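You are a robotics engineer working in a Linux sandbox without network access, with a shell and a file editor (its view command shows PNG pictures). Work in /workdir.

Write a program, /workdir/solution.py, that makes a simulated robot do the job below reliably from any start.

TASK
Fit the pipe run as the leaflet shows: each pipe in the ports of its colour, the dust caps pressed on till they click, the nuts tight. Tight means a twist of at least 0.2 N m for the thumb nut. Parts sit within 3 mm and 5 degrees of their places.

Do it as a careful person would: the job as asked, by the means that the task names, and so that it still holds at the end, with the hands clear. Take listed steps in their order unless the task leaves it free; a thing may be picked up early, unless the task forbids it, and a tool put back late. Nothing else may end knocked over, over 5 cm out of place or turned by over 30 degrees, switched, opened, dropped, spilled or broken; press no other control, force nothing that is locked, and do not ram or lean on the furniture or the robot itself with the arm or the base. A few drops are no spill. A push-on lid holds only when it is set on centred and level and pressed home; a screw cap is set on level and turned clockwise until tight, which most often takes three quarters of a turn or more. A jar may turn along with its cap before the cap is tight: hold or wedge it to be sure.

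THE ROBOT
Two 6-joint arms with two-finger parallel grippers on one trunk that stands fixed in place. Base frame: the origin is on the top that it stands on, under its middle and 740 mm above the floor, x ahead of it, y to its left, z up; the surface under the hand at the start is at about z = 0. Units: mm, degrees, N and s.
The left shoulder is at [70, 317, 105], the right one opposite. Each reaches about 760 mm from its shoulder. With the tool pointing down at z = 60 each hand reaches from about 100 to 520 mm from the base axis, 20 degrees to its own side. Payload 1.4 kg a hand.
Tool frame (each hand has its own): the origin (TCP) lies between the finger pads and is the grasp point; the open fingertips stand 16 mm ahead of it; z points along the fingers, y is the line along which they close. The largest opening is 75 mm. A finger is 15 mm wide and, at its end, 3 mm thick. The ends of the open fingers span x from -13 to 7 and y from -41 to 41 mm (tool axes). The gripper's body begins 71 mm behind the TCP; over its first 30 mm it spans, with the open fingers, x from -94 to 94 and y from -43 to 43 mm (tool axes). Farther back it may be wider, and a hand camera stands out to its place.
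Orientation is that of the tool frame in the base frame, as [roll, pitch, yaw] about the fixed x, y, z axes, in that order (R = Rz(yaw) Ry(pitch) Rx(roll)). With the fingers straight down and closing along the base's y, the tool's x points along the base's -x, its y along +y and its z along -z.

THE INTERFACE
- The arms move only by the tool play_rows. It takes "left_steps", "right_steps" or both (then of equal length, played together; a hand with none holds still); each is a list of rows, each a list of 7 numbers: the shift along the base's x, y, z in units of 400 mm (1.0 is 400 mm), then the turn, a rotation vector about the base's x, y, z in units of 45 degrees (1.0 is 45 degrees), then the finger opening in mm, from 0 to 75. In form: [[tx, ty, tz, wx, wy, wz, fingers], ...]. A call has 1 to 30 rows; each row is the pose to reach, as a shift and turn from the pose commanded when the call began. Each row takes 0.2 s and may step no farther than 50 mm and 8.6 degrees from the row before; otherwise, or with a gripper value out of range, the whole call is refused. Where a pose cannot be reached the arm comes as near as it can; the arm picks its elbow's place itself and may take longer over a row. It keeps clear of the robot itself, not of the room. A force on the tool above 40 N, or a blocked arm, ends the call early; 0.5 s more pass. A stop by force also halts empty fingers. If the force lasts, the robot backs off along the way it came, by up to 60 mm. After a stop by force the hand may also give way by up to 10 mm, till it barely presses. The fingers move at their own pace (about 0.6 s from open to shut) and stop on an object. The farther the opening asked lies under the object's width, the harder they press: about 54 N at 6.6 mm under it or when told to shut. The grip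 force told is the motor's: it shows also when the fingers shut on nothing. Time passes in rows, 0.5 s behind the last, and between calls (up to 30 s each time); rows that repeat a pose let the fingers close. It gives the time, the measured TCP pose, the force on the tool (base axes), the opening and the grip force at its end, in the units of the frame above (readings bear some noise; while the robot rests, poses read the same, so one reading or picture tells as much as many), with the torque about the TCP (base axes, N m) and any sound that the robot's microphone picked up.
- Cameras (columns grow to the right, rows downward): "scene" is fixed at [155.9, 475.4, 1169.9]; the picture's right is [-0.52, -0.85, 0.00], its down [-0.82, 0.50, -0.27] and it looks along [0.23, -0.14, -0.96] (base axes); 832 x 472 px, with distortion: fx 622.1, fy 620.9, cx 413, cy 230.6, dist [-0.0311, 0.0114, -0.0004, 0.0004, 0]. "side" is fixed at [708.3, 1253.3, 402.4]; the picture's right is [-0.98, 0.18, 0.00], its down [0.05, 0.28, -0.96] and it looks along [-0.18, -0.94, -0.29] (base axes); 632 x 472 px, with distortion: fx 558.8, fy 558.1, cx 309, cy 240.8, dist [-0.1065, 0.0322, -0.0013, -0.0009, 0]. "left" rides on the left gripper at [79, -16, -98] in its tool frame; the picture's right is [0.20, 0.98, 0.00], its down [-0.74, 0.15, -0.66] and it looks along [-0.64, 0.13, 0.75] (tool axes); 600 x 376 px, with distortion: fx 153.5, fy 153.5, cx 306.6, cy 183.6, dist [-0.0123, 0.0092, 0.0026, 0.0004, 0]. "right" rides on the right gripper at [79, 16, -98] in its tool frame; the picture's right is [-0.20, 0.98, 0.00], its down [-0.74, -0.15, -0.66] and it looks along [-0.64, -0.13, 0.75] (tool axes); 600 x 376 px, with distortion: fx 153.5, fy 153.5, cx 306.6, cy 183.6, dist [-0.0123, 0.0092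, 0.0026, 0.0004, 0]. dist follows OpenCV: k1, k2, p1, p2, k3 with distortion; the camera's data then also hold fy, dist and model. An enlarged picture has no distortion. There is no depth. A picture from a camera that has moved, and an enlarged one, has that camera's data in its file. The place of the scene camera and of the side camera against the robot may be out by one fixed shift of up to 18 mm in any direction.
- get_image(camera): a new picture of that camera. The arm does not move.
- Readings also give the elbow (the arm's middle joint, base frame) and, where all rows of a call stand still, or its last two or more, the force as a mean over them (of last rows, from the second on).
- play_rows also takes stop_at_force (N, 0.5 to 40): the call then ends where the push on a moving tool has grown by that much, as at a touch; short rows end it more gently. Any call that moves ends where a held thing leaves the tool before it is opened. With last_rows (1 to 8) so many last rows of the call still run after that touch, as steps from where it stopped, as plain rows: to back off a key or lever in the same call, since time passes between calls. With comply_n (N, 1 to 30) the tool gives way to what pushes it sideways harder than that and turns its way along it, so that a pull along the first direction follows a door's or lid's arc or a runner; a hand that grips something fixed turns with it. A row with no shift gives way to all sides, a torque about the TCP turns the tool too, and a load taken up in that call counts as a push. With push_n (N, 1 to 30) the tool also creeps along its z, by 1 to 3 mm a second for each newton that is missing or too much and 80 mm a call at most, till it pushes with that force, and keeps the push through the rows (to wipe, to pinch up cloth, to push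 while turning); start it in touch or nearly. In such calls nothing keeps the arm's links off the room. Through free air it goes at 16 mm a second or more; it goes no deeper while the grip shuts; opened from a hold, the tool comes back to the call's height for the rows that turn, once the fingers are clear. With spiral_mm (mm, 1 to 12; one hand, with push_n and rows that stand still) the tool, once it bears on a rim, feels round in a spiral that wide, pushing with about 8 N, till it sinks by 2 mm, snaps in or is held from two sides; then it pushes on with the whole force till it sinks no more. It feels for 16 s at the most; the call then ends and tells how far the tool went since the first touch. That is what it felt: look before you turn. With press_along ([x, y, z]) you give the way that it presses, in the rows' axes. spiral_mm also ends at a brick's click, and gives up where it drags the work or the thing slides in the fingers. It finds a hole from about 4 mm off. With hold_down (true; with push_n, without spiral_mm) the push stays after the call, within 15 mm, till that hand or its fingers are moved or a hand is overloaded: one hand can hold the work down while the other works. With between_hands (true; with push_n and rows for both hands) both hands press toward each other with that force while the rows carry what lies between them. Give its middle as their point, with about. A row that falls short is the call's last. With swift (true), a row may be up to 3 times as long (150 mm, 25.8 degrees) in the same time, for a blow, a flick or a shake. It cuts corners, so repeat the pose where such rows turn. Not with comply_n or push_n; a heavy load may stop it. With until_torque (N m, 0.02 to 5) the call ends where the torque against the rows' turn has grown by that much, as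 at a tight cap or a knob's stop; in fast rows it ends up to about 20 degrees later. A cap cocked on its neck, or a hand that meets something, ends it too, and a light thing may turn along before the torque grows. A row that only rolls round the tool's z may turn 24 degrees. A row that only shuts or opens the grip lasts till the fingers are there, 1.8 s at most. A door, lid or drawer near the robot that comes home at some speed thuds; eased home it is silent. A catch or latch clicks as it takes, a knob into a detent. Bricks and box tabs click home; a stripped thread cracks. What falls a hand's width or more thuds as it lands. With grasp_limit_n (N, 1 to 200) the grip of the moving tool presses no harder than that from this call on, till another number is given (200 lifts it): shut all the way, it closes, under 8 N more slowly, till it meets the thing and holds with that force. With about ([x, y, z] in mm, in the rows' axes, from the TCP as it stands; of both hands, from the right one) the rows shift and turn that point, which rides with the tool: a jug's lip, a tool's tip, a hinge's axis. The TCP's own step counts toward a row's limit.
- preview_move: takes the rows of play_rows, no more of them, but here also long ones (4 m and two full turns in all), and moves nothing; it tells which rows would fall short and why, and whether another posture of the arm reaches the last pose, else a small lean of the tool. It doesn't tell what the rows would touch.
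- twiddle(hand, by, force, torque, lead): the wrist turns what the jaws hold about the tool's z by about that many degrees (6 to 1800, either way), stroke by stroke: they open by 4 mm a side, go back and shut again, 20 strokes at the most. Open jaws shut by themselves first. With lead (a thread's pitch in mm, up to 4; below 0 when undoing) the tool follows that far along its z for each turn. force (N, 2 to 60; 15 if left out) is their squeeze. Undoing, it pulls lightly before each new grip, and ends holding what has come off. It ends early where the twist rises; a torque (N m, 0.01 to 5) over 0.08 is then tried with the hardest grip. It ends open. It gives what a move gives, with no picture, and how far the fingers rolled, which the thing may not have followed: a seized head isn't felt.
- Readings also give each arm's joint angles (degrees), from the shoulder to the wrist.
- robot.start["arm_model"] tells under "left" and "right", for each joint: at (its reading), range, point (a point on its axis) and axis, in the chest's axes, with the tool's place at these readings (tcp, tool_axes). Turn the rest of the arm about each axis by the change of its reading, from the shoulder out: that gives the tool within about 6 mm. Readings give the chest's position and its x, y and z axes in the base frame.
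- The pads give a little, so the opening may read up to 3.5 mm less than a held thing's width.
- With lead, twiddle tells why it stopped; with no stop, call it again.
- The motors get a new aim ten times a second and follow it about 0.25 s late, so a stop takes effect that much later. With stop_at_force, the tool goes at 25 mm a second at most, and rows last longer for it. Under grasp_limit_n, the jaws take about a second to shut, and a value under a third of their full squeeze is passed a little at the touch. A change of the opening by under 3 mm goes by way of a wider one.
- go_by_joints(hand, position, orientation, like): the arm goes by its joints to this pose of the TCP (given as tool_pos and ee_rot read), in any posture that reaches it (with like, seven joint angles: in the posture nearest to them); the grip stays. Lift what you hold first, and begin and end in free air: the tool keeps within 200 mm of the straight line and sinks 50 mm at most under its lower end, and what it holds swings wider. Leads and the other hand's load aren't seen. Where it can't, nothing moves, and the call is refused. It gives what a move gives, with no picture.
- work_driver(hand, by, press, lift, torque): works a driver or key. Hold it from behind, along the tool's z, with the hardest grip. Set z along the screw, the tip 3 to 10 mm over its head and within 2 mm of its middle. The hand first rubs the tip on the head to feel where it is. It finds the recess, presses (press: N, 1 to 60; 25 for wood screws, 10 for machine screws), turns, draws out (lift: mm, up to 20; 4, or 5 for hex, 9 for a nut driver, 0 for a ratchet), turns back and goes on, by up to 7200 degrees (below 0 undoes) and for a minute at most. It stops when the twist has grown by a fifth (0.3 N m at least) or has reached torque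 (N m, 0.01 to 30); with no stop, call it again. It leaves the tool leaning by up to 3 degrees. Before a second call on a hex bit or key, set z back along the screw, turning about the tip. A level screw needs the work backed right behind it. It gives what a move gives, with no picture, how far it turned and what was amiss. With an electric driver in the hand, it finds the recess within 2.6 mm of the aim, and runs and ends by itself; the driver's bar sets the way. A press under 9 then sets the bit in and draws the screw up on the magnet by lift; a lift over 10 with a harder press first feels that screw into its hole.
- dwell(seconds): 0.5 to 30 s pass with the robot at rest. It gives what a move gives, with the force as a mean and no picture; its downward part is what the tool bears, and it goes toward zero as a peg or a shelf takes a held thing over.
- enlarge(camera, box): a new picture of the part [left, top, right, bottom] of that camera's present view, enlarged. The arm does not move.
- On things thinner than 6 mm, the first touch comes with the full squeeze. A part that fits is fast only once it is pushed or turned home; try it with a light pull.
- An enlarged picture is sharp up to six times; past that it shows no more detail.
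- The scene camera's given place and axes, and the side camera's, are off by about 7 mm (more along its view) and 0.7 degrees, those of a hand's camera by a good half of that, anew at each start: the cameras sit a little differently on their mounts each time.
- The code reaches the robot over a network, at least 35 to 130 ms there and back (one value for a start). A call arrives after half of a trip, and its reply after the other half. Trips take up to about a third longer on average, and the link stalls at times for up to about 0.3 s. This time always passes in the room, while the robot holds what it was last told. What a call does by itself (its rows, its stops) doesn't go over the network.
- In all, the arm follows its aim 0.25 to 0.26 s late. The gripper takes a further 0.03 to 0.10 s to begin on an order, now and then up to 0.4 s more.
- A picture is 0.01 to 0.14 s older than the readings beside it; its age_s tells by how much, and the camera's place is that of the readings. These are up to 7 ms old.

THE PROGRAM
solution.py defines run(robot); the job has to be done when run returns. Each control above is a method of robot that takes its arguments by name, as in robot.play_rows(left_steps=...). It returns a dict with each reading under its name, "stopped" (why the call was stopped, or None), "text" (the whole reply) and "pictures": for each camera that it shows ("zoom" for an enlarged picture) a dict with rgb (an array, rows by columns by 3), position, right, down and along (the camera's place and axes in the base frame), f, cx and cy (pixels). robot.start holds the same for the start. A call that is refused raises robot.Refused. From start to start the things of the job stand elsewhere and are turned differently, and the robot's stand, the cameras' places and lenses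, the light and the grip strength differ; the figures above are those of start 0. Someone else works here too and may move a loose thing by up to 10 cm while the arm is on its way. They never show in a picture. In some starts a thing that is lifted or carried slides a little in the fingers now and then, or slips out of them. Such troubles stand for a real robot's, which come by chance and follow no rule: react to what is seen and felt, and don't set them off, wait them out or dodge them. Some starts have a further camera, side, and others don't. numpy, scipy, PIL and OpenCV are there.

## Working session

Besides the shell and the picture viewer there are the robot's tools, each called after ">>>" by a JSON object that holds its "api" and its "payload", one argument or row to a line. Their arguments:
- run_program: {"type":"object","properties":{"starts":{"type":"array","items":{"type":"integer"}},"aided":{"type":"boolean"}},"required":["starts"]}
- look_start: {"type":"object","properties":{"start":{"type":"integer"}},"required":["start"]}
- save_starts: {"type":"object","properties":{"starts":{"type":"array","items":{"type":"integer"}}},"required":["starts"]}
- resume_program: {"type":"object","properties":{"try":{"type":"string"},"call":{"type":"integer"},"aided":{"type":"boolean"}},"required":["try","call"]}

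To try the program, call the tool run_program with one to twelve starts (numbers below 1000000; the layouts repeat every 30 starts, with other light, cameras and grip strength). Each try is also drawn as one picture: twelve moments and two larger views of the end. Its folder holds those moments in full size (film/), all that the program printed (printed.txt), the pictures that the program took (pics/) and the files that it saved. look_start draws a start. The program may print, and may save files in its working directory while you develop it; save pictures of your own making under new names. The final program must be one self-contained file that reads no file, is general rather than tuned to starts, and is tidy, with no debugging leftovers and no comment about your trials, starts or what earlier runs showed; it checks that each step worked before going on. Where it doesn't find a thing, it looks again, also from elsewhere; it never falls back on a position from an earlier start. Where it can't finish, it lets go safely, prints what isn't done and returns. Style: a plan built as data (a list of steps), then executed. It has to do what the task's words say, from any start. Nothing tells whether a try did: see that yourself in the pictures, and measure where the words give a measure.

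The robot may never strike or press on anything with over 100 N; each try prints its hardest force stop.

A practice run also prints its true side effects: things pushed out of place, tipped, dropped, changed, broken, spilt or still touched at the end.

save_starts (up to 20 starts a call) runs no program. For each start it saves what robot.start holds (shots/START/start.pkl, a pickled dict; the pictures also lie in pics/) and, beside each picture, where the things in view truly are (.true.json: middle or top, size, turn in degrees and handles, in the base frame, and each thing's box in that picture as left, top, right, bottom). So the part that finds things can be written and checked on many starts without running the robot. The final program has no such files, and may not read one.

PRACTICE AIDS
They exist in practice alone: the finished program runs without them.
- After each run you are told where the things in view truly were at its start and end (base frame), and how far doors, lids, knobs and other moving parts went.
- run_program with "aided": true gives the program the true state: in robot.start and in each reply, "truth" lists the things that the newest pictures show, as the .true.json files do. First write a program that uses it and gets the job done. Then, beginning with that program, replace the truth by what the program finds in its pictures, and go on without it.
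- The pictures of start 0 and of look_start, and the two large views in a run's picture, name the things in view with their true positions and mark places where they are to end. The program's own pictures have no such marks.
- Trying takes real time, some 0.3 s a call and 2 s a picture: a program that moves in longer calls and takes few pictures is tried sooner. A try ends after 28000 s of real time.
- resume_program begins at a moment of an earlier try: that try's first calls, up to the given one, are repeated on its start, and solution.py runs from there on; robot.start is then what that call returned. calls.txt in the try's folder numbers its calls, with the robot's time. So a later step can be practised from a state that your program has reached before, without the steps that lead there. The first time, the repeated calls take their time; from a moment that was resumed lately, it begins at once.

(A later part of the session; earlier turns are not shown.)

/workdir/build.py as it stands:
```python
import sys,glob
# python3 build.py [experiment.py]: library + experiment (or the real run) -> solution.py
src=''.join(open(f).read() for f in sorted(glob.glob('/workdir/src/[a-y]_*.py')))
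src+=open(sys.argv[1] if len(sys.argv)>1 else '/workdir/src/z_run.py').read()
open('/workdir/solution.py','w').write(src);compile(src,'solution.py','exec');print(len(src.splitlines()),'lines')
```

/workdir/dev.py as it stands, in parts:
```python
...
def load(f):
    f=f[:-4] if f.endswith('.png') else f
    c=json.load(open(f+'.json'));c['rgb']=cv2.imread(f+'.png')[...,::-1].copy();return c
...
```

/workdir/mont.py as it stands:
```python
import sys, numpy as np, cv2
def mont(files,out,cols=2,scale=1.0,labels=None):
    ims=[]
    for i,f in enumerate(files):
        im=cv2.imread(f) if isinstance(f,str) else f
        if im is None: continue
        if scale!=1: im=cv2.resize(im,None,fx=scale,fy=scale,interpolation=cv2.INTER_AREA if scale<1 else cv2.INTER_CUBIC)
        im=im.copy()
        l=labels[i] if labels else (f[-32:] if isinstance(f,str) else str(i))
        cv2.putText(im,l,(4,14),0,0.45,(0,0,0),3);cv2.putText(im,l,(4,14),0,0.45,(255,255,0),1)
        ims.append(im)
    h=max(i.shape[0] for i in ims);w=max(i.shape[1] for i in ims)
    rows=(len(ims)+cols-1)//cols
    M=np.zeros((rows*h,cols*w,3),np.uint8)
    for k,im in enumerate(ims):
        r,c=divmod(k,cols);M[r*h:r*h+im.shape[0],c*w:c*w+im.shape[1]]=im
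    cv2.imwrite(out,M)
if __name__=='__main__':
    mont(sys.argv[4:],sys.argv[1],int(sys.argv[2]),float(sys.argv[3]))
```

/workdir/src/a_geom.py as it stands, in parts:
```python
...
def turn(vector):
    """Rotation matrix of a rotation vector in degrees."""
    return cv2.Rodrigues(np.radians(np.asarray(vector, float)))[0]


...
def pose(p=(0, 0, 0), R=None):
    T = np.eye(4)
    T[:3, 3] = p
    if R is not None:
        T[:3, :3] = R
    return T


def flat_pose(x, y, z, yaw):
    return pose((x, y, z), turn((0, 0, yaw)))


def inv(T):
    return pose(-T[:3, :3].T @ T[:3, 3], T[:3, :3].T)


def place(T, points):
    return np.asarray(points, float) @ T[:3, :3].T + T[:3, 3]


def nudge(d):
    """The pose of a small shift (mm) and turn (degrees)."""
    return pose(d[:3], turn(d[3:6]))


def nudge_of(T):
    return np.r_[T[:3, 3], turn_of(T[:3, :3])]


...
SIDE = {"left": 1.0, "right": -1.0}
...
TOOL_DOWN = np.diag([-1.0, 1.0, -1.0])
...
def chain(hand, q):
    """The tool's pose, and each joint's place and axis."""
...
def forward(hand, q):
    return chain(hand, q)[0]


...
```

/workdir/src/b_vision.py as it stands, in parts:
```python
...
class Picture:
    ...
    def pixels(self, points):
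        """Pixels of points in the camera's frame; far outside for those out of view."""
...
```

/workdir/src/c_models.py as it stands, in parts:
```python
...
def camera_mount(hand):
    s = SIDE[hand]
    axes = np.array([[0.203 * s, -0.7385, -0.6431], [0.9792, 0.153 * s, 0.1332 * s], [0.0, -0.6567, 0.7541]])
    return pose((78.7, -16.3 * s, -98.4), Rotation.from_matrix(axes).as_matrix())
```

View /workdir/v/a.png

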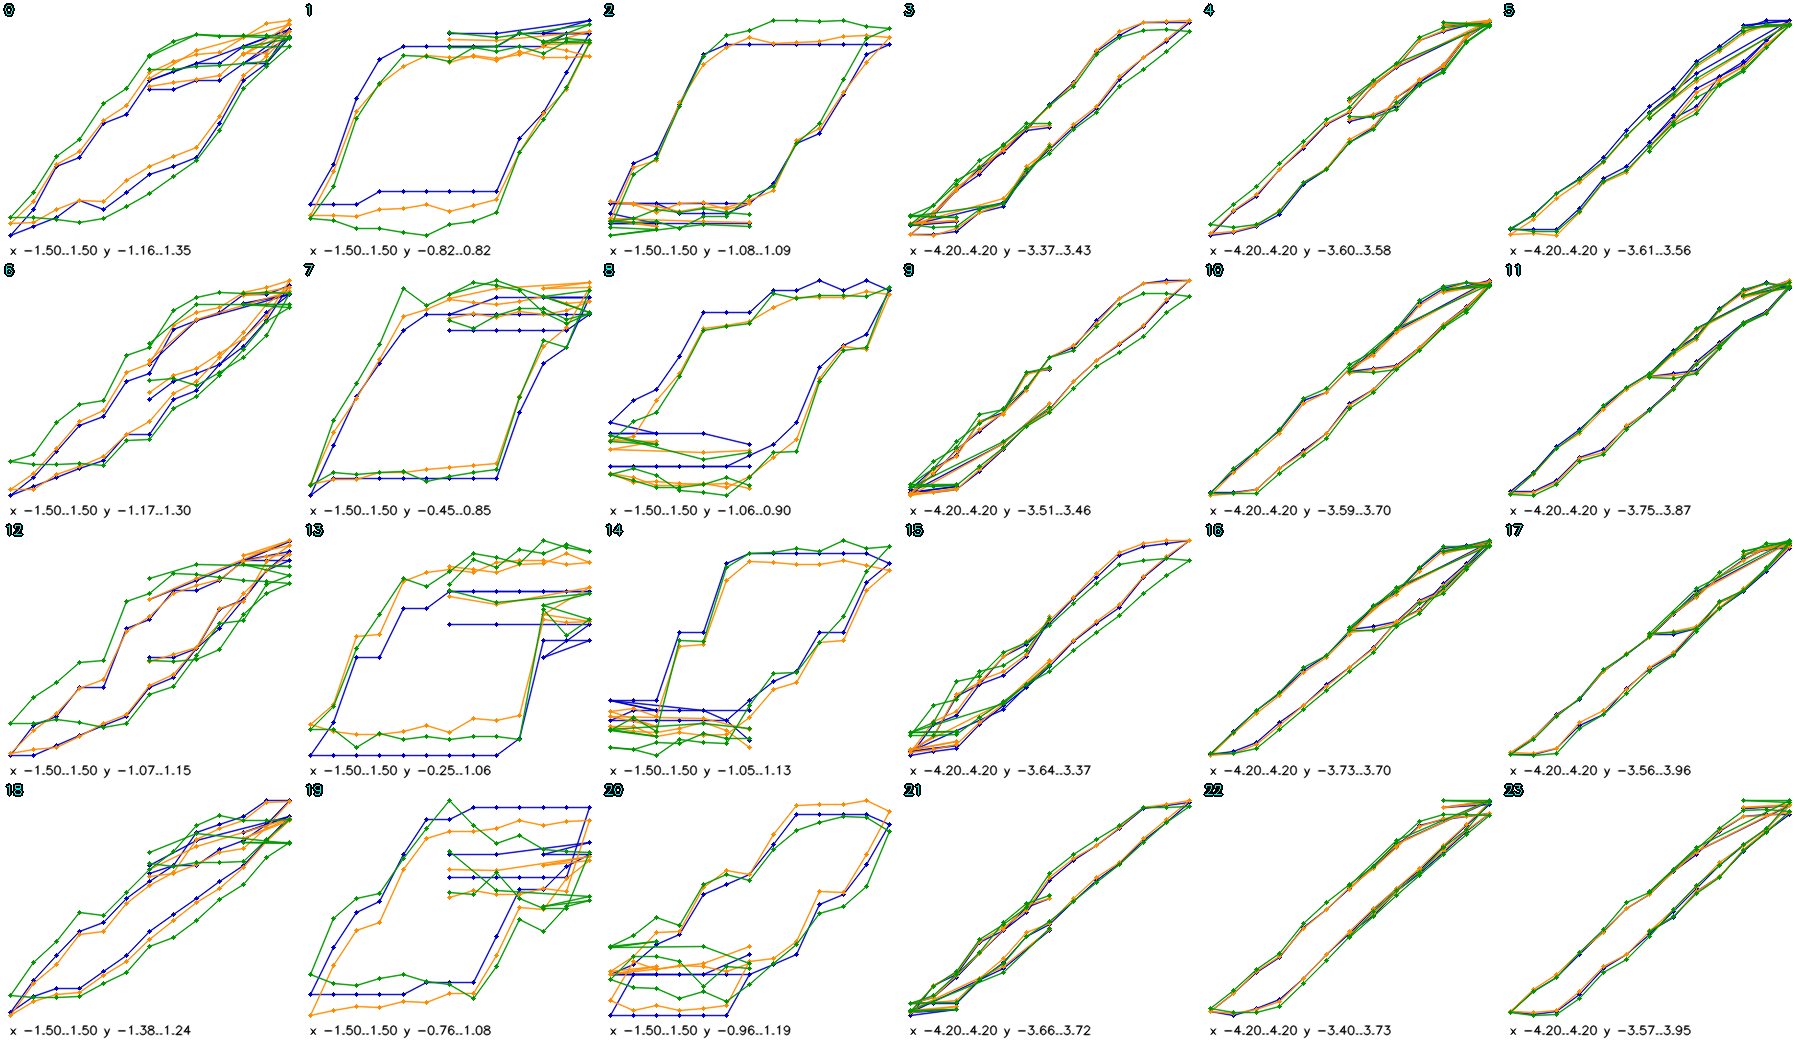

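```bash
cd /workdir; cat > t4.py <<'EOF'
from dev import *
from scipy.optimize import least_squares
D=pickle.load(open('cal.pkl','rb'))
def gravity(h,q):
    T,P,A=chain(h,q)
    # masses at: mid upper arm, elbow, mid forearm, knuckle, wrist, gripper
    pts=[(2,(P[1]+P[2])/2,1.0),(3,(P[2]+P[3])/2,1.0),(4,(P[3]+P[4])/2,0.45),(5,P[4]+T[:3,2]*20,0.4),(6,place(T,(-35,0,-90)),0.7)]
    g=np.zeros(6)
    for n,c,m in pts:
        for j in range(n): g[j]+=np.cross(c-P[j],[0,0,-9.81*m])@A[j]/1000
    return g
def terms(r,prev,kinds):
    q=r['q']*0.3+r['qc']*0.4+r['qp']*0.3;g=gravity(r['h'],q);out=[]
    def e(j,v): z=np.zeros(6);z[j]=v;return z
    names=[]
    if 'off' in kinds:
        for j in (1,2,3,4,5): out.append(e(j,1));names.append(f'o{j}')
    if 'grav' in kinds:
        for j in (1,2,3,4): out.append(e(j,g[j]));names.append(f'g{j}')
    if 'back' in kinds:
        for j in range(6): out.append(e(j,np.clip((r['cmd'][j]-q[j])/[.3,.8,.6,.5,.5,.5][j],-1,1)));names.append(f'b{j}')
    if 'sg' in kinds:
        for j in (4,5): out.append(e(j,np.tanh(g[j]/.03)));names.append(f's{j}')
    if 'gain' in kinds:
        for j in range(6): out.append(e(j,np.radians(q[j]-[0,15,85,80,0,0][j])));names.append(f'k{j}')
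    if 'sq' in kinds:
        for j in range(6): out.append(e(j,np.radians(q[j]-[0,15,85,80,0,0][j])**2));names.append(f'c{j}')
    return q,np.array(out).T,names
for kinds in (['off'],['off','grav'],['off','grav','back'],['off','grav','back','sg'],['off','grav','back','gain'],['off','grav','back','gain','sq'],['off','grav','back','base']):
  print(kinds)
  for s in D:
    R=[r for r in D[s] if r['n']>300];R=R[:35:4]+R[35:];h=R[0]['h'];F=flat_pose(306,{1:275,3:-225,10:-225,13:175}[s],0,-90);M=camera_mount(h)
    TT=[terms(r,None,kinds) for r in R];names=TT[0][2]
    def err(x):
        Fx=F@nudge([x[0],x[1],x[9],x[10],x[11],x[2]]);Mx=nudge(x[3:9])@M
        return np.array([nudge_of(inv(forward(h,q+B@x[12:]))@Fx@r['cam']@inv(Mx)) for r,(q,B,_) in zip(R,TT)])
    bs=.01 if 'base' in kinds else 100
    sol=least_squares(lambda x:np.r_[(err(x)*[1,1,1,4,4,4]).ravel(),x[9:12]*bs,x[12:]*.1],np.zeros(12+len(names)),loss='soft_l1')
    x=sol.x
    print(' ',s,'rms',err(x).std(0),'F',x[[0,1,2,9,10,11]],'mount',x[3:9],' '.join(f'{n}={v:.2f}' for n,v in zip(names,x[12:])))
EOF
python3 t4.py
```

```text
['off']
  1 rms [1.   0.8  0.72 0.47 0.41 0.24] F [-2.97 -7.3   0.05  0.   -0.    0.  ] mount [-1.62 11.33  3.12  0.37 -0.12 13.06] o1=-0.85 o2=2.20 o3=0.13 o4=-0.18 o5=16.37
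  3 rms [0.72 0.74 0.73 0.33 0.29 0.16] F [-5.66 -9.76  0.28  0.   -0.    0.  ] mount [-0.89  1.11 -7.51 -0.32 -0.82 -3.28] o1=-0.62 o2=2.03 o3=1.10 o4=0.64 o5=-0.76
  10 rms [0.86 0.93 0.75 0.35 0.37 0.17] F [ -8.31 -19.05   0.46   0.    -0.     0.  ] mount [ -1.06   3.41 -10.82  -0.26  -0.02  -2.63] o1=-1.22 o2=3.09 o3=2.24 o4=0.24 o5=-4.85
  13 rms [0.85 0.78 0.9  0.38 0.29 0.17] F [-7.07  0.05  0.79  0.   -0.    0.  ] mount [ 2.31  4.71  2.45  0.11 -0.11  0.46] o1=-0.67 o2=1.54 o3=-0.65 o4=2.25 o5=4.62
['off', 'grav']
  1 rms [0.93 0.81 0.79 0.44 0.39 0.24] F [-3.02 -8.11  0.01  0.   -0.    0.  ] mount [-1.57 12.14  5.35  0.34 -0.05 14.16] o1=-1.42 o2=0.75 o3=0.56 o4=-0.17 o5=17.43 g1=0.08 g2=0.21 g3=0.70 g4=1.19
  3 rms [0.5  0.73 0.73 0.25 0.28 0.16] F [ -5.34 -11.33   0.19   0.    -0.     0.  ] mount [-0.61 -0.09 -5.26 -0.35 -0.76 -4.89] o1=-1.71 o2=0.98 o3=1.49 o4=0.63 o5=-2.46 g1=0.15 g2=0.16 g3=0.90 g4=1.27
  10 rms [0.62 0.84 0.74 0.29 0.33 0.17] F [ -7.89 -20.78   0.33   0.    -0.    -0.  ] mount [-0.69  3.76 -7.74 -0.33  0.04 -2.22] o1=-2.36 o2=2.37 o3=2.82 o4=0.19 o5=-4.57 g1=0.16 g2=0.06 g3=1.31 g4=1.78
  13 rms [0.75 0.76 0.91 0.36 0.27 0.17] F [-7.25 -0.93  0.72  0.   -0.    0.  ] mount [ 2.06  8.34  4.68  0.09 -0.02  5.01] o1=-1.32 o2=0.77 o3=-0.25 o4=2.25 o5=9.08 g1=0.09 g2=0.09 g3=0.62 g4=1.39
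['off', 'grav', 'back']
  1 rms [0.72 0.57 0.77 0.43 0.4  0.13] F [-2.82 -7.1  -0.07  0.   -0.    0.  ] mount [-2.03 13.9   5.51  0.33 -0.05 16.49] o1=-1.14 o2=0.31 o3=0.59 o4=-0.20 o5=19.69 g1=0.07 g2=0.24 g3=0.66 g4=0.51 b0=-0.16 b1=-0.07 b2=-0.03 b3=-0.05 b4=-0.12 b5=-0.14
  3 rms [0.49 0.45 0.66 0.26 0.26 0.07] F [-5.65 -9.97  0.13  0.   -0.    0.  ] mount [-0.61  0.15 -4.35 -0.34 -0.75 -4.58] o1=-1.34 o2=-0.64 o3=1.69 o4=0.61 o5=-2.20 g1=0.13 g2=0.38 g3=0.69 g4=0.50 b0=-0.16 b1=-0.08 b2=-0.03 b3=-0.03 b4=-0.09 b5=-0.02
  10 rms [0.54 0.54 0.68 0.29 0.33 0.09] F [ -8.21 -19.31   0.25   0.    -0.    -0.  ] mount [-0.66  3.58 -6.77 -0.33  0.05 -2.44] o1=-1.96 o2=0.52 o3=3.05 o4=0.18 o5=-4.84 g1=0.14 g2=0.31 g3=1.01 g4=1.25 b0=-0.17 b1=-0.04 b2=0.01 b3=-0.06 b4=-0.06 b5=-0.04
  13 rms [0.61 0.52 0.84 0.34 0.28 0.12] F [-7.12 -0.05  0.66  0.   -0.    0.  ] mount [ 2.31  7.18  4.8   0.08 -0.02  3.54] o1=-1.12 o2=-0.01 o3=-0.24 o4=2.24 o5=7.56 g1=0.09 g2=0.19 g3=0.58 g4=0.75 b0=-0.16 b1=-0.09 b2=-0.03 b3=-0.02 b4=-0.11 b5=-0.05
['off', 'grav', 'back', 'sg']
  1 rms [0.8  0.58 0.78 0.42 0.36 0.12] F [-2.76 -6.84 -0.1   0.   -0.   -0.  ] mount [-2.08 13.9   5.37  0.34 -0.08 16.55] o1=-1.05 o2=0.34 o3=0.59 o4=-0.21 o5=19.71 g1=0.07 g2=0.23 g3=0.62 g4=-2.34 b0=-0.16 b1=-0.07 b2=-0.04 b3=-0.05 b4=-0.11 b5=-0.12 s4=0.27 s5=0.27
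  3 rms [0.5  0.44 0.66 0.26 0.26 0.06] F [ -5.65 -10.     0.12   0.    -0.     0.  ] mount [-0.64  0.36 -4.45 -0.34 -0.76 -4.33] o1=-1.35 o2=-0.61 o3=1.68 o4=0.61 o5=-1.94 g1=0.13 g2=0.38 g3=0.68 g4=-0.40 b0=-0.16 b1=-0.08 b2=-0.03 b3=-0.03 b4=-0.09 b5=-0.03 s4=0.08 s5=-0.07
  10 rms [0.55 0.53 0.68 0.3  0.32 0.09] F [ -8.24 -19.29   0.23   0.    -0.    -0.  ] mount [-0.72  3.51 -6.93 -0.35  0.03 -2.6 ] o1=-1.96 o2=0.47 o3=3.03 o4=0.18 o5=-5.02 g1=0.14 g2=0.33 g3=0.98 g4=-0.50 b0=-0.17 b1=-0.04 b2=0.01 b3=-0.06 b4=-0.06 b5=-0.04 s4=0.16 s5=-0.07
  13 rms [0.65 0.52 0.84 0.33 0.26 0.12] F [-7.1   0.04  0.64  0.   -0.    0.  ] mount [ 2.41  6.42  4.81  0.07 -0.02  2.6 ] o1=-1.09 o2=-0.10 o3=-0.24 o4=2.23 o5=6.60 g1=0.09 g2=0.21 g3=0.58 g4=-0.58 b0=-0.15 b1=-0.09 b2=-0.04 b3=-0.02 b4=-0.10 b5=-0.05 s4=0.13 s5=0.05
['off', 'grav', 'back', 'gain']
  1 rms [0.59 0.41 0.75 0.43 0.4  0.12] F [-2.75 -7.63 -0.12  0.   -0.    0.  ] mount [-1.5  14.73  3.41  0.28  0.12 17.24] o1=-7.56 o2=4.59 o3=0.00 o4=-0.22 o5=20.41 g1=0.97 g2=-0.52 g3=1.21 g4=4.26 b0=-0.20 b1=-0.08 b2=-0.04 b3=-0.06 b4=-0.12 b5=-0.10 k0=0.26 k1=-6.50 k2=0.64 k3=0.76 k4=2.79 k5=-0.09
  3 rms [0.39 0.32 0.63 0.26 0.26 0.06] F [ -5.78 -10.89   0.15   0.    -0.     0.  ] mount [-0.14  0.55 -6.03 -0.29 -0.62 -3.84] o1=-6.13 o2=2.80 o3=1.22 o4=0.66 o5=-1.49 g1=0.78 g2=-0.19 g3=1.23 g4=3.50 b0=-0.19 b1=-0.09 b2=-0.04 b3=-0.04 b4=-0.10 b5=-0.04 k0=0.31 k1=-4.68 k2=0.39 k3=0.82 k4=2.19 k5=0.03
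  10 rms [0.44 0.4  0.62 0.3  0.32 0.1 ] F [ -8.36 -20.19   0.27   0.    -0.    -0.  ] mount [-0.28  4.93 -8.69 -0.27  0.21 -0.35] o1=-7.34 o2=4.07 o3=2.50 o4=0.23 o5=-2.83 g1=0.88 g2=-0.27 g3=1.65 g4=4.97 b0=-0.20 b1=-0.06 b2=-0.01 b3=-0.07 b4=-0.07 b5=-0.04 k0=0.33 k1=-5.31 k2=0.39 k3=1.11 k4=2.74 k5=-0.01
  13 rms [0.54 0.47 0.83 0.34 0.27 0.11] F [-7.   -0.88  0.61  0.   -0.    0.  ] mount [ 1.97 10.39  3.4   0.07  0.04  7.48] o1=-5.46 o2=3.10 o3=-0.60 o4=2.24 o5=11.48 g1=0.69 g2=-0.33 g3=0.97 g4=2.17 b0=-0.18 b1=-0.11 b2=-0.04 b3=-0.03 b4=-0.10 b5=-0.06 k0=0.26 k1=-4.35 k2=0.22 k3=0.44 k4=1.13 k5=-0.01
['off', 'grav', 'back', 'gain', 'sq']
  1 rms [0.56 0.43 0.75 0.42 0.4  0.12] F [-2.73 -7.67 -0.11  0.   -0.    0.  ] mount [-1.23 13.74  3.53  0.3   0.1  15.97] o1=-7.33 o2=4.40 o3=0.05 o4=-0.22 o5=19.16 g1=0.94 g2=-0.48 g3=1.21 g4=3.81 b0=-0.20 b1=-0.08 b2=-0.04 b3=-0.06 b4=-0.12 b5=-0.10 k0=0.24 k1=-6.44 k2=0.68 k3=0.19 k4=2.36 k5=-0.10 c0=-0.25 c1=-0.36 c2=-0.09 c3=-4.68 c4=2.13 c5=0.01
  3 rms [0.39 0.33 0.62 0.25 0.26 0.06] F [ -5.81 -10.92   0.16   0.    -0.     0.  ] mount [-0.2   0.04 -6.1  -0.3  -0.64 -4.51] o1=-5.96 o2=2.70 o3=1.22 o4=0.64 o5=-2.17 g1=0.76 g2=-0.17 g3=1.21 g4=3.17 b0=-0.19 b1=-0.09 b2=-0.04 b3=-0.04 b4=-0.10 b5=-0.04 k0=0.35 k1=-4.80 k2=0.35 k3=0.33 k4=2.09 k5=0.04 c0=-0.02 c1=-0.56 c2=0.06 c3=-4.00 c4=2.61 c5=0.02
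  10 rms [0.43 0.42 0.61 0.29 0.32 0.09] F [ -8.37 -20.17   0.25   0.    -0.    -0.  ] mount [-0.28  4.67 -8.87 -0.27  0.19 -0.67] o1=-7.20 o2=4.09 o3=2.47 o4=0.22 o5=-3.13 g1=0.85 g2=-0.26 g3=1.62 g4=4.80 b0=-0.20 b1=-0.07 b2=-0.00 b3=-0.07 b4=-0.07 b5=-0.04 k0=0.32 k1=-5.68 k2=-0.05 k3=0.51 k4=2.70 k5=-0.03 c0=0.03 c1=-0.95 c2=0.91 c3=-4.33 c4=1.95 c5=-0.04
  13 rms [0.54 0.47 0.77 0.34 0.28 0.1 ] F [-7.01 -0.89  0.6   0.   -0.    0.  ] mount [ 1.87 10.38  3.2   0.07 -0.01  7.5 ] o1=-5.71 o2=3.21 o3=-0.62 o4=2.22 o5=11.50 g1=0.71 g2=-0.35 g3=0.97 g4=1.49 b0=-0.18 b1=-0.11 b2=-0.04 b3=-0.03 b4=-0.10 b5=-0.06 k0=0.27 k1=-5.62 k2=0.46 k3=0.20 k4=0.71 k5=-0.00 c0=0.20 c1=-1.89 c2=-0.49 c3=-2.24 c4=0.87 c5=-0.02
['off', 'grav', 'back', 'base']
  1 rms [0.67 0.54 0.53 0.15 0.28 0.14] F [ -2.84 -13.24  -0.18  -8.51  -2.34   0.16] mount [ 0.41  1.64  7.55  0.18 -0.    0.43] o1=0.50 o2=1.00 o3=1.03 o4=-0.33 o5=3.52 g1=0.13 g2=0.07 g3=1.06 g4=1.41 b0=-0.16 b1=-0.06 b2=-0.03 b3=-0.06 b4=-0.13 b5=-0.14
  3 rms [0.41 0.4  0.42 0.13 0.16 0.06] F [ -5.2  -14.19   0.08  -2.8   -1.58  -0.24] mount [-0.57  1.33 -3.93 -0.33 -0.72 -2.79] o1=0.03 o2=0.09 o3=2.53 o4=0.72 o5=-0.46 g1=0.13 g2=0.11 g3=0.72 g4=1.00 b0=-0.17 b1=-0.06 b2=-0.02 b3=-0.04 b4=-0.10 b5=-0.02
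  10 rms [0.48 0.48 0.55 0.13 0.2  0.08] F [ -5.95 -23.84   0.11  -2.83  -1.77  -0.63] mount [-1.    6.28 -6.55 -0.31  0.06  1.38] o1=-0.45 o2=0.50 o3=4.07 o4=-0.01 o5=-1.16 g1=0.16 g2=0.16 g3=0.90 g4=1.39 b0=-0.18 b1=-0.05 b2=0.01 b3=-0.07 b4=-0.08 b5=-0.04
  13 rms [0.56 0.45 0.63 0.16 0.24 0.1 ] F [-8.01 -4.12  0.62 -3.23 -1.59  0.32] mount [ 3.02  0.81  5.54 -0.01  0.04 -4.16] o1=0.27 o2=0.16 o3=0.70 o4=2.29 o5=-0.20 g1=0.10 g2=-0.00 g3=0.66 g4=1.43 b0=-0.17 b1=-0.06 b2=-0.04 b3=-0.04 b4=-0.11 b5=-0.06
```

```bash
cd /workdir; cat > t5.py <<'EOF'
from dev import *
D=pickle.load(open('cal.pkl','rb'))
def frames(h,q):
    T,P,A=chain(h,q)
    Rs=[np.eye(3),turn((0,0,q[0]))];Rs.append(Rs[1]@turn((0,q[1],0)));Rs.append(Rs[1]@turn((0,q[1]+q[2]-90,0)));Rs.append(Rs[1]@turn((0,q[1]+q[2]+q[3]-180,0)));Rs.append(Rs[4]@turn((q[4],0,0)));Rs.append(T[:3,:3])
    Ps=[P[0],P[1],P[2],P[3],P[4],P[4],T[:3,3]]
    pts=[(2,(P[1]+P[2])/2,1.0),(3,(P[2]+P[3])/2,1.0),(4,(P[3]+P[4])/2,0.45),(5,P[4]+T[:3,2]*20,0.4),(6,place(T,(-35,0,-90)),0.7)]
    return T,P,A,Rs,Ps,pts
def lib(r):
    h=r['h'];q=r['q']*0.3+r['qc']*0.4+r['qp']*0.3
    T,P,A,Rs,Ps,pts=frames(h,q);L={}
    def rotterm(a,p): return np.r_[T[:3,:3].T@np.radians(np.cross(a,T[:3,3]-p)),T[:3,:3].T@a]
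    for k in range(7):
        Mo=sum((np.cross(c-Ps[k],[0,0,-9.81*m])/1000 for n,c,m in pts if n>k),np.zeros(3))
        for i,n in enumerate('xyz'):
            a=Rs[k][:,i]
            L[f't{k}{n}']=np.r_[T[:3,:3].T@a,0,0,0];L[f'r{k}{n}']=rotterm(a,Ps[k]);L[f'g{k}{n}']=rotterm(a,Ps[k])*(Mo@a)
    for j in range(6):
        e=rotterm(A[j],P[j])
        L[f'b{j}']=e*np.clip((r['cmd'][j]-q[j])/[.3,.8,.6,.5,.5,.5][j],-1,1)
        L[f'k{j}']=e*np.radians(q[j]);L[f'c{j}']=e*np.cos(np.radians(q[j]));L[f'S{j}']=e*np.sin(2*np.radians(q[j]));L[f'C{j}']=e*np.cos(2*np.radians(q[j]))
        g=sum((np.cross(c-P[j],[0,0,-9.81*m])/1000 for n,c,m in pts if n>j),np.zeros(3))@A[j]
        L[f's{j}']=e*np.tanh(g/.03)
    return T,L
sets=[]
for s in D:
    R=[r for r in D[s] if r['n']>300];R=R[:35:4]+R[35:];h=R[0]['h'];F=flat_pose(306,{1:275,3:-225,10:-225,13:175}[s],0,-90);M=camera_mount(h)
    Y=[];X=[]
    for r in R:
        T,L=lib(r);Y.append(nudge_of(inv(T)@F@r['cam']@inv(M)));X.append(L)
    sets.append((np.array(Y),X))
W=np.array([1,1,1,4,4,4.])
def solve(names):
    out=[]
    for Y,X in sets:
        A=np.array([[x[n]*W for n in names] for x in X]).transpose(0,2,1).reshape(-1,len(names));y=(Y*W).ravel()
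        c=np.linalg.solve(A.T@A+1e-2*np.eye(len(names)),A.T@y);out.append((c,(y-A@c).reshape(-1,6)/W))
    return out,sum(((o[1]*W)**2).mean() for o in out)/4
names=['t0x','t0y','r0z','t6x','t6y','t6z','r6x','r6y','r6z','r1y','r2y','r3y','r4x','b0']
for it in range(14):
    best=min((solve(names+[n])[1],n) for n in sets[0][1][0] if n not in names)
    alt=sorted((round(solve(names+[n])[1]**.5,3),n) for n in sets[0][1][0] if n not in names)[:4]
    names.append(best[1]);o,e=solve(names);print(alt,[round(float(k[0][-1]),2) for k in o],o[1][1].std(0))
for i,n in enumerate(names): print(n,np.array([k[0][i] for k in o]))
EOF
python3 t5.py | sed 's/np.float64//g'
```

```text
[((0.819), 'r0y'), ((0.859), 'g0x'), ((0.97), 'g1y'), ((0.975), 'S1')] [-1.9, -1.42, -1.46, -1.26] [0.66 0.55 0.42 0.2  0.25 0.07]
[((0.744), 'g0y'), ((0.757), 'g1y'), ((0.763), 'S1'), ((0.763), 'k1')] [0.12, 0.11, 0.12, 0.1] [0.54 0.48 0.54 0.15 0.22 0.07]
[((0.707), 'b4'), ((0.71), 'g3y'), ((0.713), 'g4y'), ((0.714), 'g5y')] [-0.13, -0.12, -0.11, -0.14] [0.55 0.43 0.52 0.14 0.19 0.07]
[((0.664), 'g3y'), ((0.668), 'g4y'), ((0.669), 'g5y'), ((0.674), 's3')] [0.94, 0.79, 1.07, 0.74] [0.45 0.4  0.54 0.13 0.17 0.07]
[((0.639), 't1x'), ((0.641), 'r0x'), ((0.643), 't3x'), ((0.644), 'r4y')] [4.82, 4.21, 5.21, 2.22] [0.42 0.37 0.52 0.12 0.15 0.07]
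[((0.618), 'r0x'), ((0.62), 'g3x'), ((0.625), 'b5'), ((0.625), 'g2x')] [-0.21, -0.02, 0.34, -0.42] [0.42 0.37 0.51 0.12 0.15 0.07]
[((0.598), 'g3x'), ((0.601), 'g1y'), ((0.603), 'S1'), ((0.603), 'k1')] [1.93, 0.98, 1.53, 1.57] [0.41 0.34 0.51 0.11 0.15 0.07]
[((0.584), 'g1y'), ((0.585), 'S1'), ((0.585), 'b3'), ((0.585), 'k1')] [0.13, 0.14, 0.18, 0.11] [0.4  0.33 0.46 0.11 0.14 0.06]
[((0.571), 'b5'), ((0.574), 'b3'), ((0.575), 'g4y'), ((0.576), 'g5y')] [-0.14, -0.02, -0.03, -0.05] [0.4  0.33 0.46 0.11 0.14 0.06]
[((0.561), 'b3'), ((0.562), 'g4y'), ((0.564), 'g5y'), ((0.565), 'g1x')] [-0.07, -0.03, -0.06, -0.03] [0.38 0.34 0.46 0.11 0.14 0.06]
[((0.553), 'g4y'), ((0.554), 'g1x'), ((0.555), 'g5y'), ((0.556), 'b1')] [6.01, 1.42, 0.88, 4.07] [0.39 0.33 0.46 0.11 0.14 0.06]
[((0.547), 'b1'), ((0.548), 's3'), ((0.549), 'C3'), ((0.549), 'g1x')] [-0.04, -0.05, -0.05, -0.04] [0.38 0.33 0.4  0.11 0.14 0.06]
[((0.54), 's3'), ((0.542), 'b2'), ((0.543), 'g1x'), ((0.543), 'r2z')] [0.06, 0.11, 0.13, 0.05] [0.36 0.33 0.39 0.11 0.14 0.06]
[((0.536), 'b2'), ((0.536), 'r2z'), ((0.537), 'g1x'), ((0.538), 'C1')] [-0.05, -0.02, 0.01, -0.05] [0.35 0.33 0.39 0.11 0.13 0.06]
t0x [12.04 12.62 22.05  4.82]
t0y [-3.84 -5.45 -6.05 -5.53]
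r0z [ 0.18 -0.14 -0.09 -0.58]
t6x [ 0.89 -0.35 -0.99  3.2 ]
t6y [-1.1   1.72  7.18  1.07]
t6z [ 8.31 -2.72 -4.45  6.47]
r6x [ 0.22 -0.35 -0.34  0.  ]
r6y [-0.01 -0.75  0.03  0.07]
r6z [-3.07 -2.36  2.57 -3.91]
r1y [-1.14 -0.98 -1.57 -0.85]
r2y [2.65 2.1  2.75 1.69]
r3y [1.13 1.99 3.53 0.  ]
r4x [-0.24  0.81 -0.06  2.34]
b0 [-0.2  -0.18 -0.2  -0.18]
r0y [-2.6  -1.88 -1.93 -1.77]
g0y [0.09 0.06 0.04 0.05]
b4 [-0.09 -0.1  -0.08 -0.11]
g3y [-1.07 -0.06  0.19 -0.66]
t1x [6.39 5.47 5.87 3.66]
r0x [-0.15  0.17  0.54 -0.35]
g3x [1.85 0.93 1.35 1.54]
g1y [0.16 0.14 0.19 0.12]
b5 [-0.14 -0.02 -0.03 -0.05]
b3 [-0.07 -0.05 -0.08 -0.04]
g4y [6.22 2.06 1.62 4.44]
b1 [-0.08 -0.07 -0.05 -0.08]
s3 [0.03 0.1  0.14 0.02]
b2 [-0.05 -0.02  0.01 -0.05]
```

```bash
cd /workdir; python3 - <<'EOF'
s=open('t5.py').read()
s=s.replace("    return T,L\n","""    for i,n in enumerate('xyz'):
        a=np.eye(3)[i];L['W'+n]=rotterm(a,T[:3,3])
        for k,m in enumerate('xyz'):
            d=(T[k,3]-[330,300*SIDE[h],160][k])/100
            L['L'+n+m]=np.r_[T[:3,:3].T@a,0,0,0]*d;L['Q'+n+m]=rotterm(a,T[:3,3])*d
    return T,L
""").replace("'b0']\n","'b0','b4','b5','b3','t0z']\n").replace('range(14)','range(8)')
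open('t5.py','w').write(s)
EOF
python3 t5.py | sed 's/np.float64//g'
```

```text
[((0.713), 'r0y'), ((0.767), 'g0x'), ((0.77), 'Qxy'), ((0.795), 'Qyx')] [-2.04, -1.53, -1.56, -1.37] [0.47 0.39 0.4  0.19 0.21 0.06]
[((0.592), 'Qyx'), ((0.659), 'g0y'), ((0.666), 'g1y'), ((0.67), 'S1')] [0.8, 0.66, 0.7, 0.63] [0.46 0.4  0.43 0.1  0.15 0.06]
[((0.571), 'r0x'), ((0.575), 's3'), ((0.579), 'b1'), ((0.579), 't2z')] [-0.21, -0.03, 0.32, -0.41] [0.46 0.4  0.42 0.1  0.14 0.06]
[((0.555), 's3'), ((0.557), 'Lxx'), ((0.557), 't2z'), ((0.559), 'g3y')] [0.09, 0.1, 0.14, 0.05] [0.43 0.41 0.41 0.1  0.13 0.06]
[((0.54), 'Lxx'), ((0.543), 't2z'), ((0.544), 'S4'), ((0.544), 'k4')] [1.23, 1.02, 1.15, 0.59] [0.36 0.33 0.42 0.1  0.13 0.06]
[((0.529), 'b1'), ((0.529), 'g0x'), ((0.529), 's4'), ((0.53), 'S4')] [0.09, 0.12, 0.15, 0.05] [0.36 0.3  0.39 0.09 0.13 0.06]
[((0.52), 'b1'), ((0.52), 's4'), ((0.521), 'S4'), ((0.521), 'g3x')] [-0.06, -0.05, -0.05, -0.05] [0.35 0.3  0.34 0.09 0.13 0.06]
[((0.511), 's4'), ((0.512), 'Lyy'), ((0.512), 'S4'), ((0.512), 'g3x')] [0.12, 0.04, 0.09, 0.09] [0.35 0.3  0.34 0.09 0.12 0.06]
t0x [10.79 11.82 21.05  3.52]
t0y [-3.55 -5.84 -6.54 -5.25]
r0z [ 0.18 -0.14 -0.08 -0.58]
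t6x [ 0.54 -0.59 -1.27  2.94]
t6y [-1.17  1.63  7.09  0.93]
t6z [ 5.53 -5.34 -7.38  4.15]
r6x [ 0.19 -0.34 -0.33 -0.03]
r6y [-0.06 -0.76  0.02  0.01]
r6z [-3.09 -2.36  2.58 -3.92]
r1y [ 0.8   0.15 -0.26  0.63]
r2y [ 0.72  0.42  0.95 -0.34]
r3y [1.46 2.55 4.16 0.92]
r4x [-0.28  0.87  0.    2.31]
b0 [-0.2  -0.19 -0.2  -0.18]
b4 [-0.1  -0.09 -0.07 -0.12]
b5 [-0.15 -0.02 -0.04 -0.06]
b3 [-0.07 -0.05 -0.09 -0.04]
t0z [-3.84 -4.14 -4.58 -5.94]
r0y [-1.53 -0.67 -0.7  -1.1 ]
Qyx [0.84 0.77 0.83 0.63]
r0x [-0.14  0.09  0.45 -0.34]
s3 [0.11 0.12 0.16 0.07]
Lxx [1.21 1.1  1.23 0.56]
g0x [0.04 0.1  0.13 0.01]
b1 [-0.06 -0.05 -0.06 -0.05]
s4 [0.12 0.04 0.09 0.09]
```

```bash
cd /workdir
cat > e3.py <<'EOF'

import pickle,time
np.set_printoptions(precision=2,suppress=True,linewidth=200)
def run(robot):
    s=robot.start;h='right';cmd=[None];log=[]
    sc=Picture(s['pictures']['scene'])
    def gj(T):
        r=robot.go_by_joints(hand=h,position=list(T[:3,3]),orientation=list(Rotation.from_matrix(T[:3,:3]).as_euler('xyz',degrees=True)));cmd[0]=T;return r
    def rel(d,g=75,n=1,hold=1,**k):
        rows=[list(np.array(d)*(i+1)/n/400)+[0,0,0,g] for i in range(n)]
        r=robot.play_rows(right_steps=rows+rows[-1:]*hold,**k)
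        print(d,r['t'],r['right_tool_pos'],r['right_ee_rot'],r['right_force'],r['right_joint angles'],r['stopped']);return r
    def zoom(cam,P,w):
        u,v=sc.pixels(place(inv(sc.given),np.array(P,float)))
        return robot.enlarge(camera=cam,box=[int(u-w),int(v-w*.57),int(u+w),int(v+w*.57)])
    for yaw in (0,-90):
        T=pose((200,-700,120),turn((0,0,yaw))@TOOL_DOWN);gj(T)
        for g in (0,75):
            r=rel([0,0,0],g,hold=4)
            for k in ((T[:3,3]+[0,0,20],70),(T[:3,3]+[0,0,110],220)):
                log.append((yaw,g,r['text'],zoom('scene',*k)['pictures']['zoom']))
    gj(pose((70,-560,60),turn((0,0,-90))@TOOL_DOWN))
    for g in (75,45,20,0):
        r=rel([0,0,0],g,hold=4)
        log.append((g,r['right_grip_width'],robot.enlarge(camera=h,box=[210,120,410,246])['pictures']['zoom']))
    r=rel([0,0,-70],0,n=7,hold=0,stop_at_force=8);print(r['text'][:200])
    rel([0,0,0],0,hold=2);rel([0,0,0],0,hold=2)
    for k in range(4): rel([0,0,-2],0)
    r=rel([0,0,40],0,n=2)
    r=rel([0,0,-15],0,n=2)
    r=rel([0,0,0],0,n=20,hold=0,push_n=10);print(r['text'][:200])
    rel([0,0,0],0,hold=2)
    r=rel([0,0,40],0,n=2)
    pickle.dump(log,open('log.pkl','wb'))
EOF
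python3 build.py e3.py
```

```text
586 lines
```

>>> {"api": "run_program", "payload": {
  "starts": [18]
}}

```text
start 18: the program crashed; ended at 6 s after 8 calls; force stops 0; side effects: none; picture: runs/005_start18/film.png
truly, at the start (base frame, mm): red banded pipe middle [444.0, 288.0, 23.0], turned 0.0 degrees; yellow banded pipe middle [342.0, 21.0, 27.0], turned 0.0 degrees; blue banded pipe middle [311.0, -7.0, 16.0], turned 180.0 degrees; green banded pipe middle [342.0, 169.0, 39.0], turned 0.0 degrees; purple banded pipe middle [342.0, 132.0, 39.0], turned 0.0 degrees; black clamp block middle [181.0, -766.0, 9.0], turned 89.0 degrees; black clamp block middle [376.0, -428.0, 9.0], turned 88.0 degrees; brown clamp block middle [193.0, -529.0, 12.0], turned -75.0 degrees; brown clamp block middle [508.0, -729.0, 12.0], turned 163.0 degrees; cream clamp block middle [156.0, -659.0, 8.0], turned 153.0 degrees; cream clamp block middle [368.0, -518.0, 8.0], turned 72.0 degrees; thumb nut middle [471.0, -569.0, 10.0], turned 146.0 degrees; thumb nut middle [228.0, -640.0, 10.0], turned -104.0 degrees; thumb nut middle [210.0, -446.0, 10.0], turned 118.0 degrees; thumb nut middle [508.0, -493.0, 10.0], turned 0.0 degrees; dust cap middle [168.0, -342.0, 9.0], turned -163.0 degrees
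truly, at the end (base frame, mm): red banded pipe middle [444.0, 288.0, 23.0], turned 0.0 degrees; yellow banded pipe middle [342.0, 21.0, 27.0], turned 0.0 degrees; blue banded pipe middle [311.0, -7.0, 16.0], turned 180.0 degrees; green banded pipe middle [342.0, 169.0, 39.0], turned 0.0 degrees; purple banded pipe middle [342.0, 132.0, 39.0], turned 0.0 degrees; black clamp block middle [181.0, -766.0, 9.0], turned 89.0 degrees; black clamp block middle [376.0, -428.0, 9.0], turned 88.0 degrees; brown clamp block middle [193.0, -529.0, 12.0], turned -75.0 degrees; brown clamp block middle [508.0, -729.0, 12.0], turned 163.0 degrees; cream clamp block middle [156.0, -659.0, 8.0], turned 153.0 degrees; cream clamp block middle [368.0, -518.0, 8.0], turned 72.0 degrees; thumb nut middle [471.0, -569.0, 10.0], turned 146.0 degrees; thumb nut middle [228.0, -640.0, 10.0], turned -104.0 degrees; thumb nut middle [210.0, -446.0, 10.0], turned 118.0 degrees; thumb nut middle [508.0, -493.0, 10.0], turned 0.0 degrees; dust cap middle [168.0, -342.0, 9.0], turned -163.0 degrees
[0, 0, 0] 3.2 [200.1, -700.2, 122.4] [-178.5, 0.7, -179.3] [-4.2, 8.2, -3.2] [-65.3, 39.2, 0.0, 52.4, 86.9, 90.0, -66.0] None
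[0, 0, 0] 5.4 [200.6, -700.3, 122.5] [-178.5, 0.7, -179.3] [-1.3, 3.6, -1.9] [-65.2, 39.2, 0.0, 52.3, 86.8, 90.0, -66.0] None
Traceback (most recent call last):
  File "solution.py", line 569, in run
    T=pose((200,-700,120),turn((0,0,yaw))@TOOL_DOWN);gj(T)
                                                     ~~^^^
  File "solution.py", line 560, in gj
    r=robot.go_by_joints(hand=h,position=list(T[:3,3]),orientation=list(Rotation.from_matrix(T[:3,:3]).as_euler('xyz',degrees=True)));cmd[0]=T;return r
Refused: it found no way there; nothing moved
```

```bash
cd /workdir; head -14 runs/005*/printed.txt | tail -6; python3 - <<'EOF'
from dev import *
log=pickle.load(open('runs/005_start18/log.pkl','rb'))
g=lambda d:np.clip(255*(d['rgb'][...,::-1]/255.)**0.6,0,255).astype('u1')
mont([g(log[i][-1]) for i in (0,1,4,5,6,7)],'v/a.png',2)
mont([g(l[-1]) for l in log[8:]],'v/b.png',2,1.3)
EOF
```

```text
    T=pose((200,-700,120),turn((0,0,yaw))@TOOL_DOWN);gj(T)
                                                     ~~^^^
  File "solution.py", line 560, in gj
    r=robot.go_by_joints(hand=h,position=list(T[:3,3]),orientation=list(Rotation.from_matrix(T[:3,:3]).as_euler('xyz',degrees=True)));cmd[0]=T;return r
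    return self._answer()Traceback (most recent call last):
  File "<stdin>", line 2, in <module>
FileNotFoundError: [Errno 2] No such file or directory: 'runs/005_start18/log.pkl'
```

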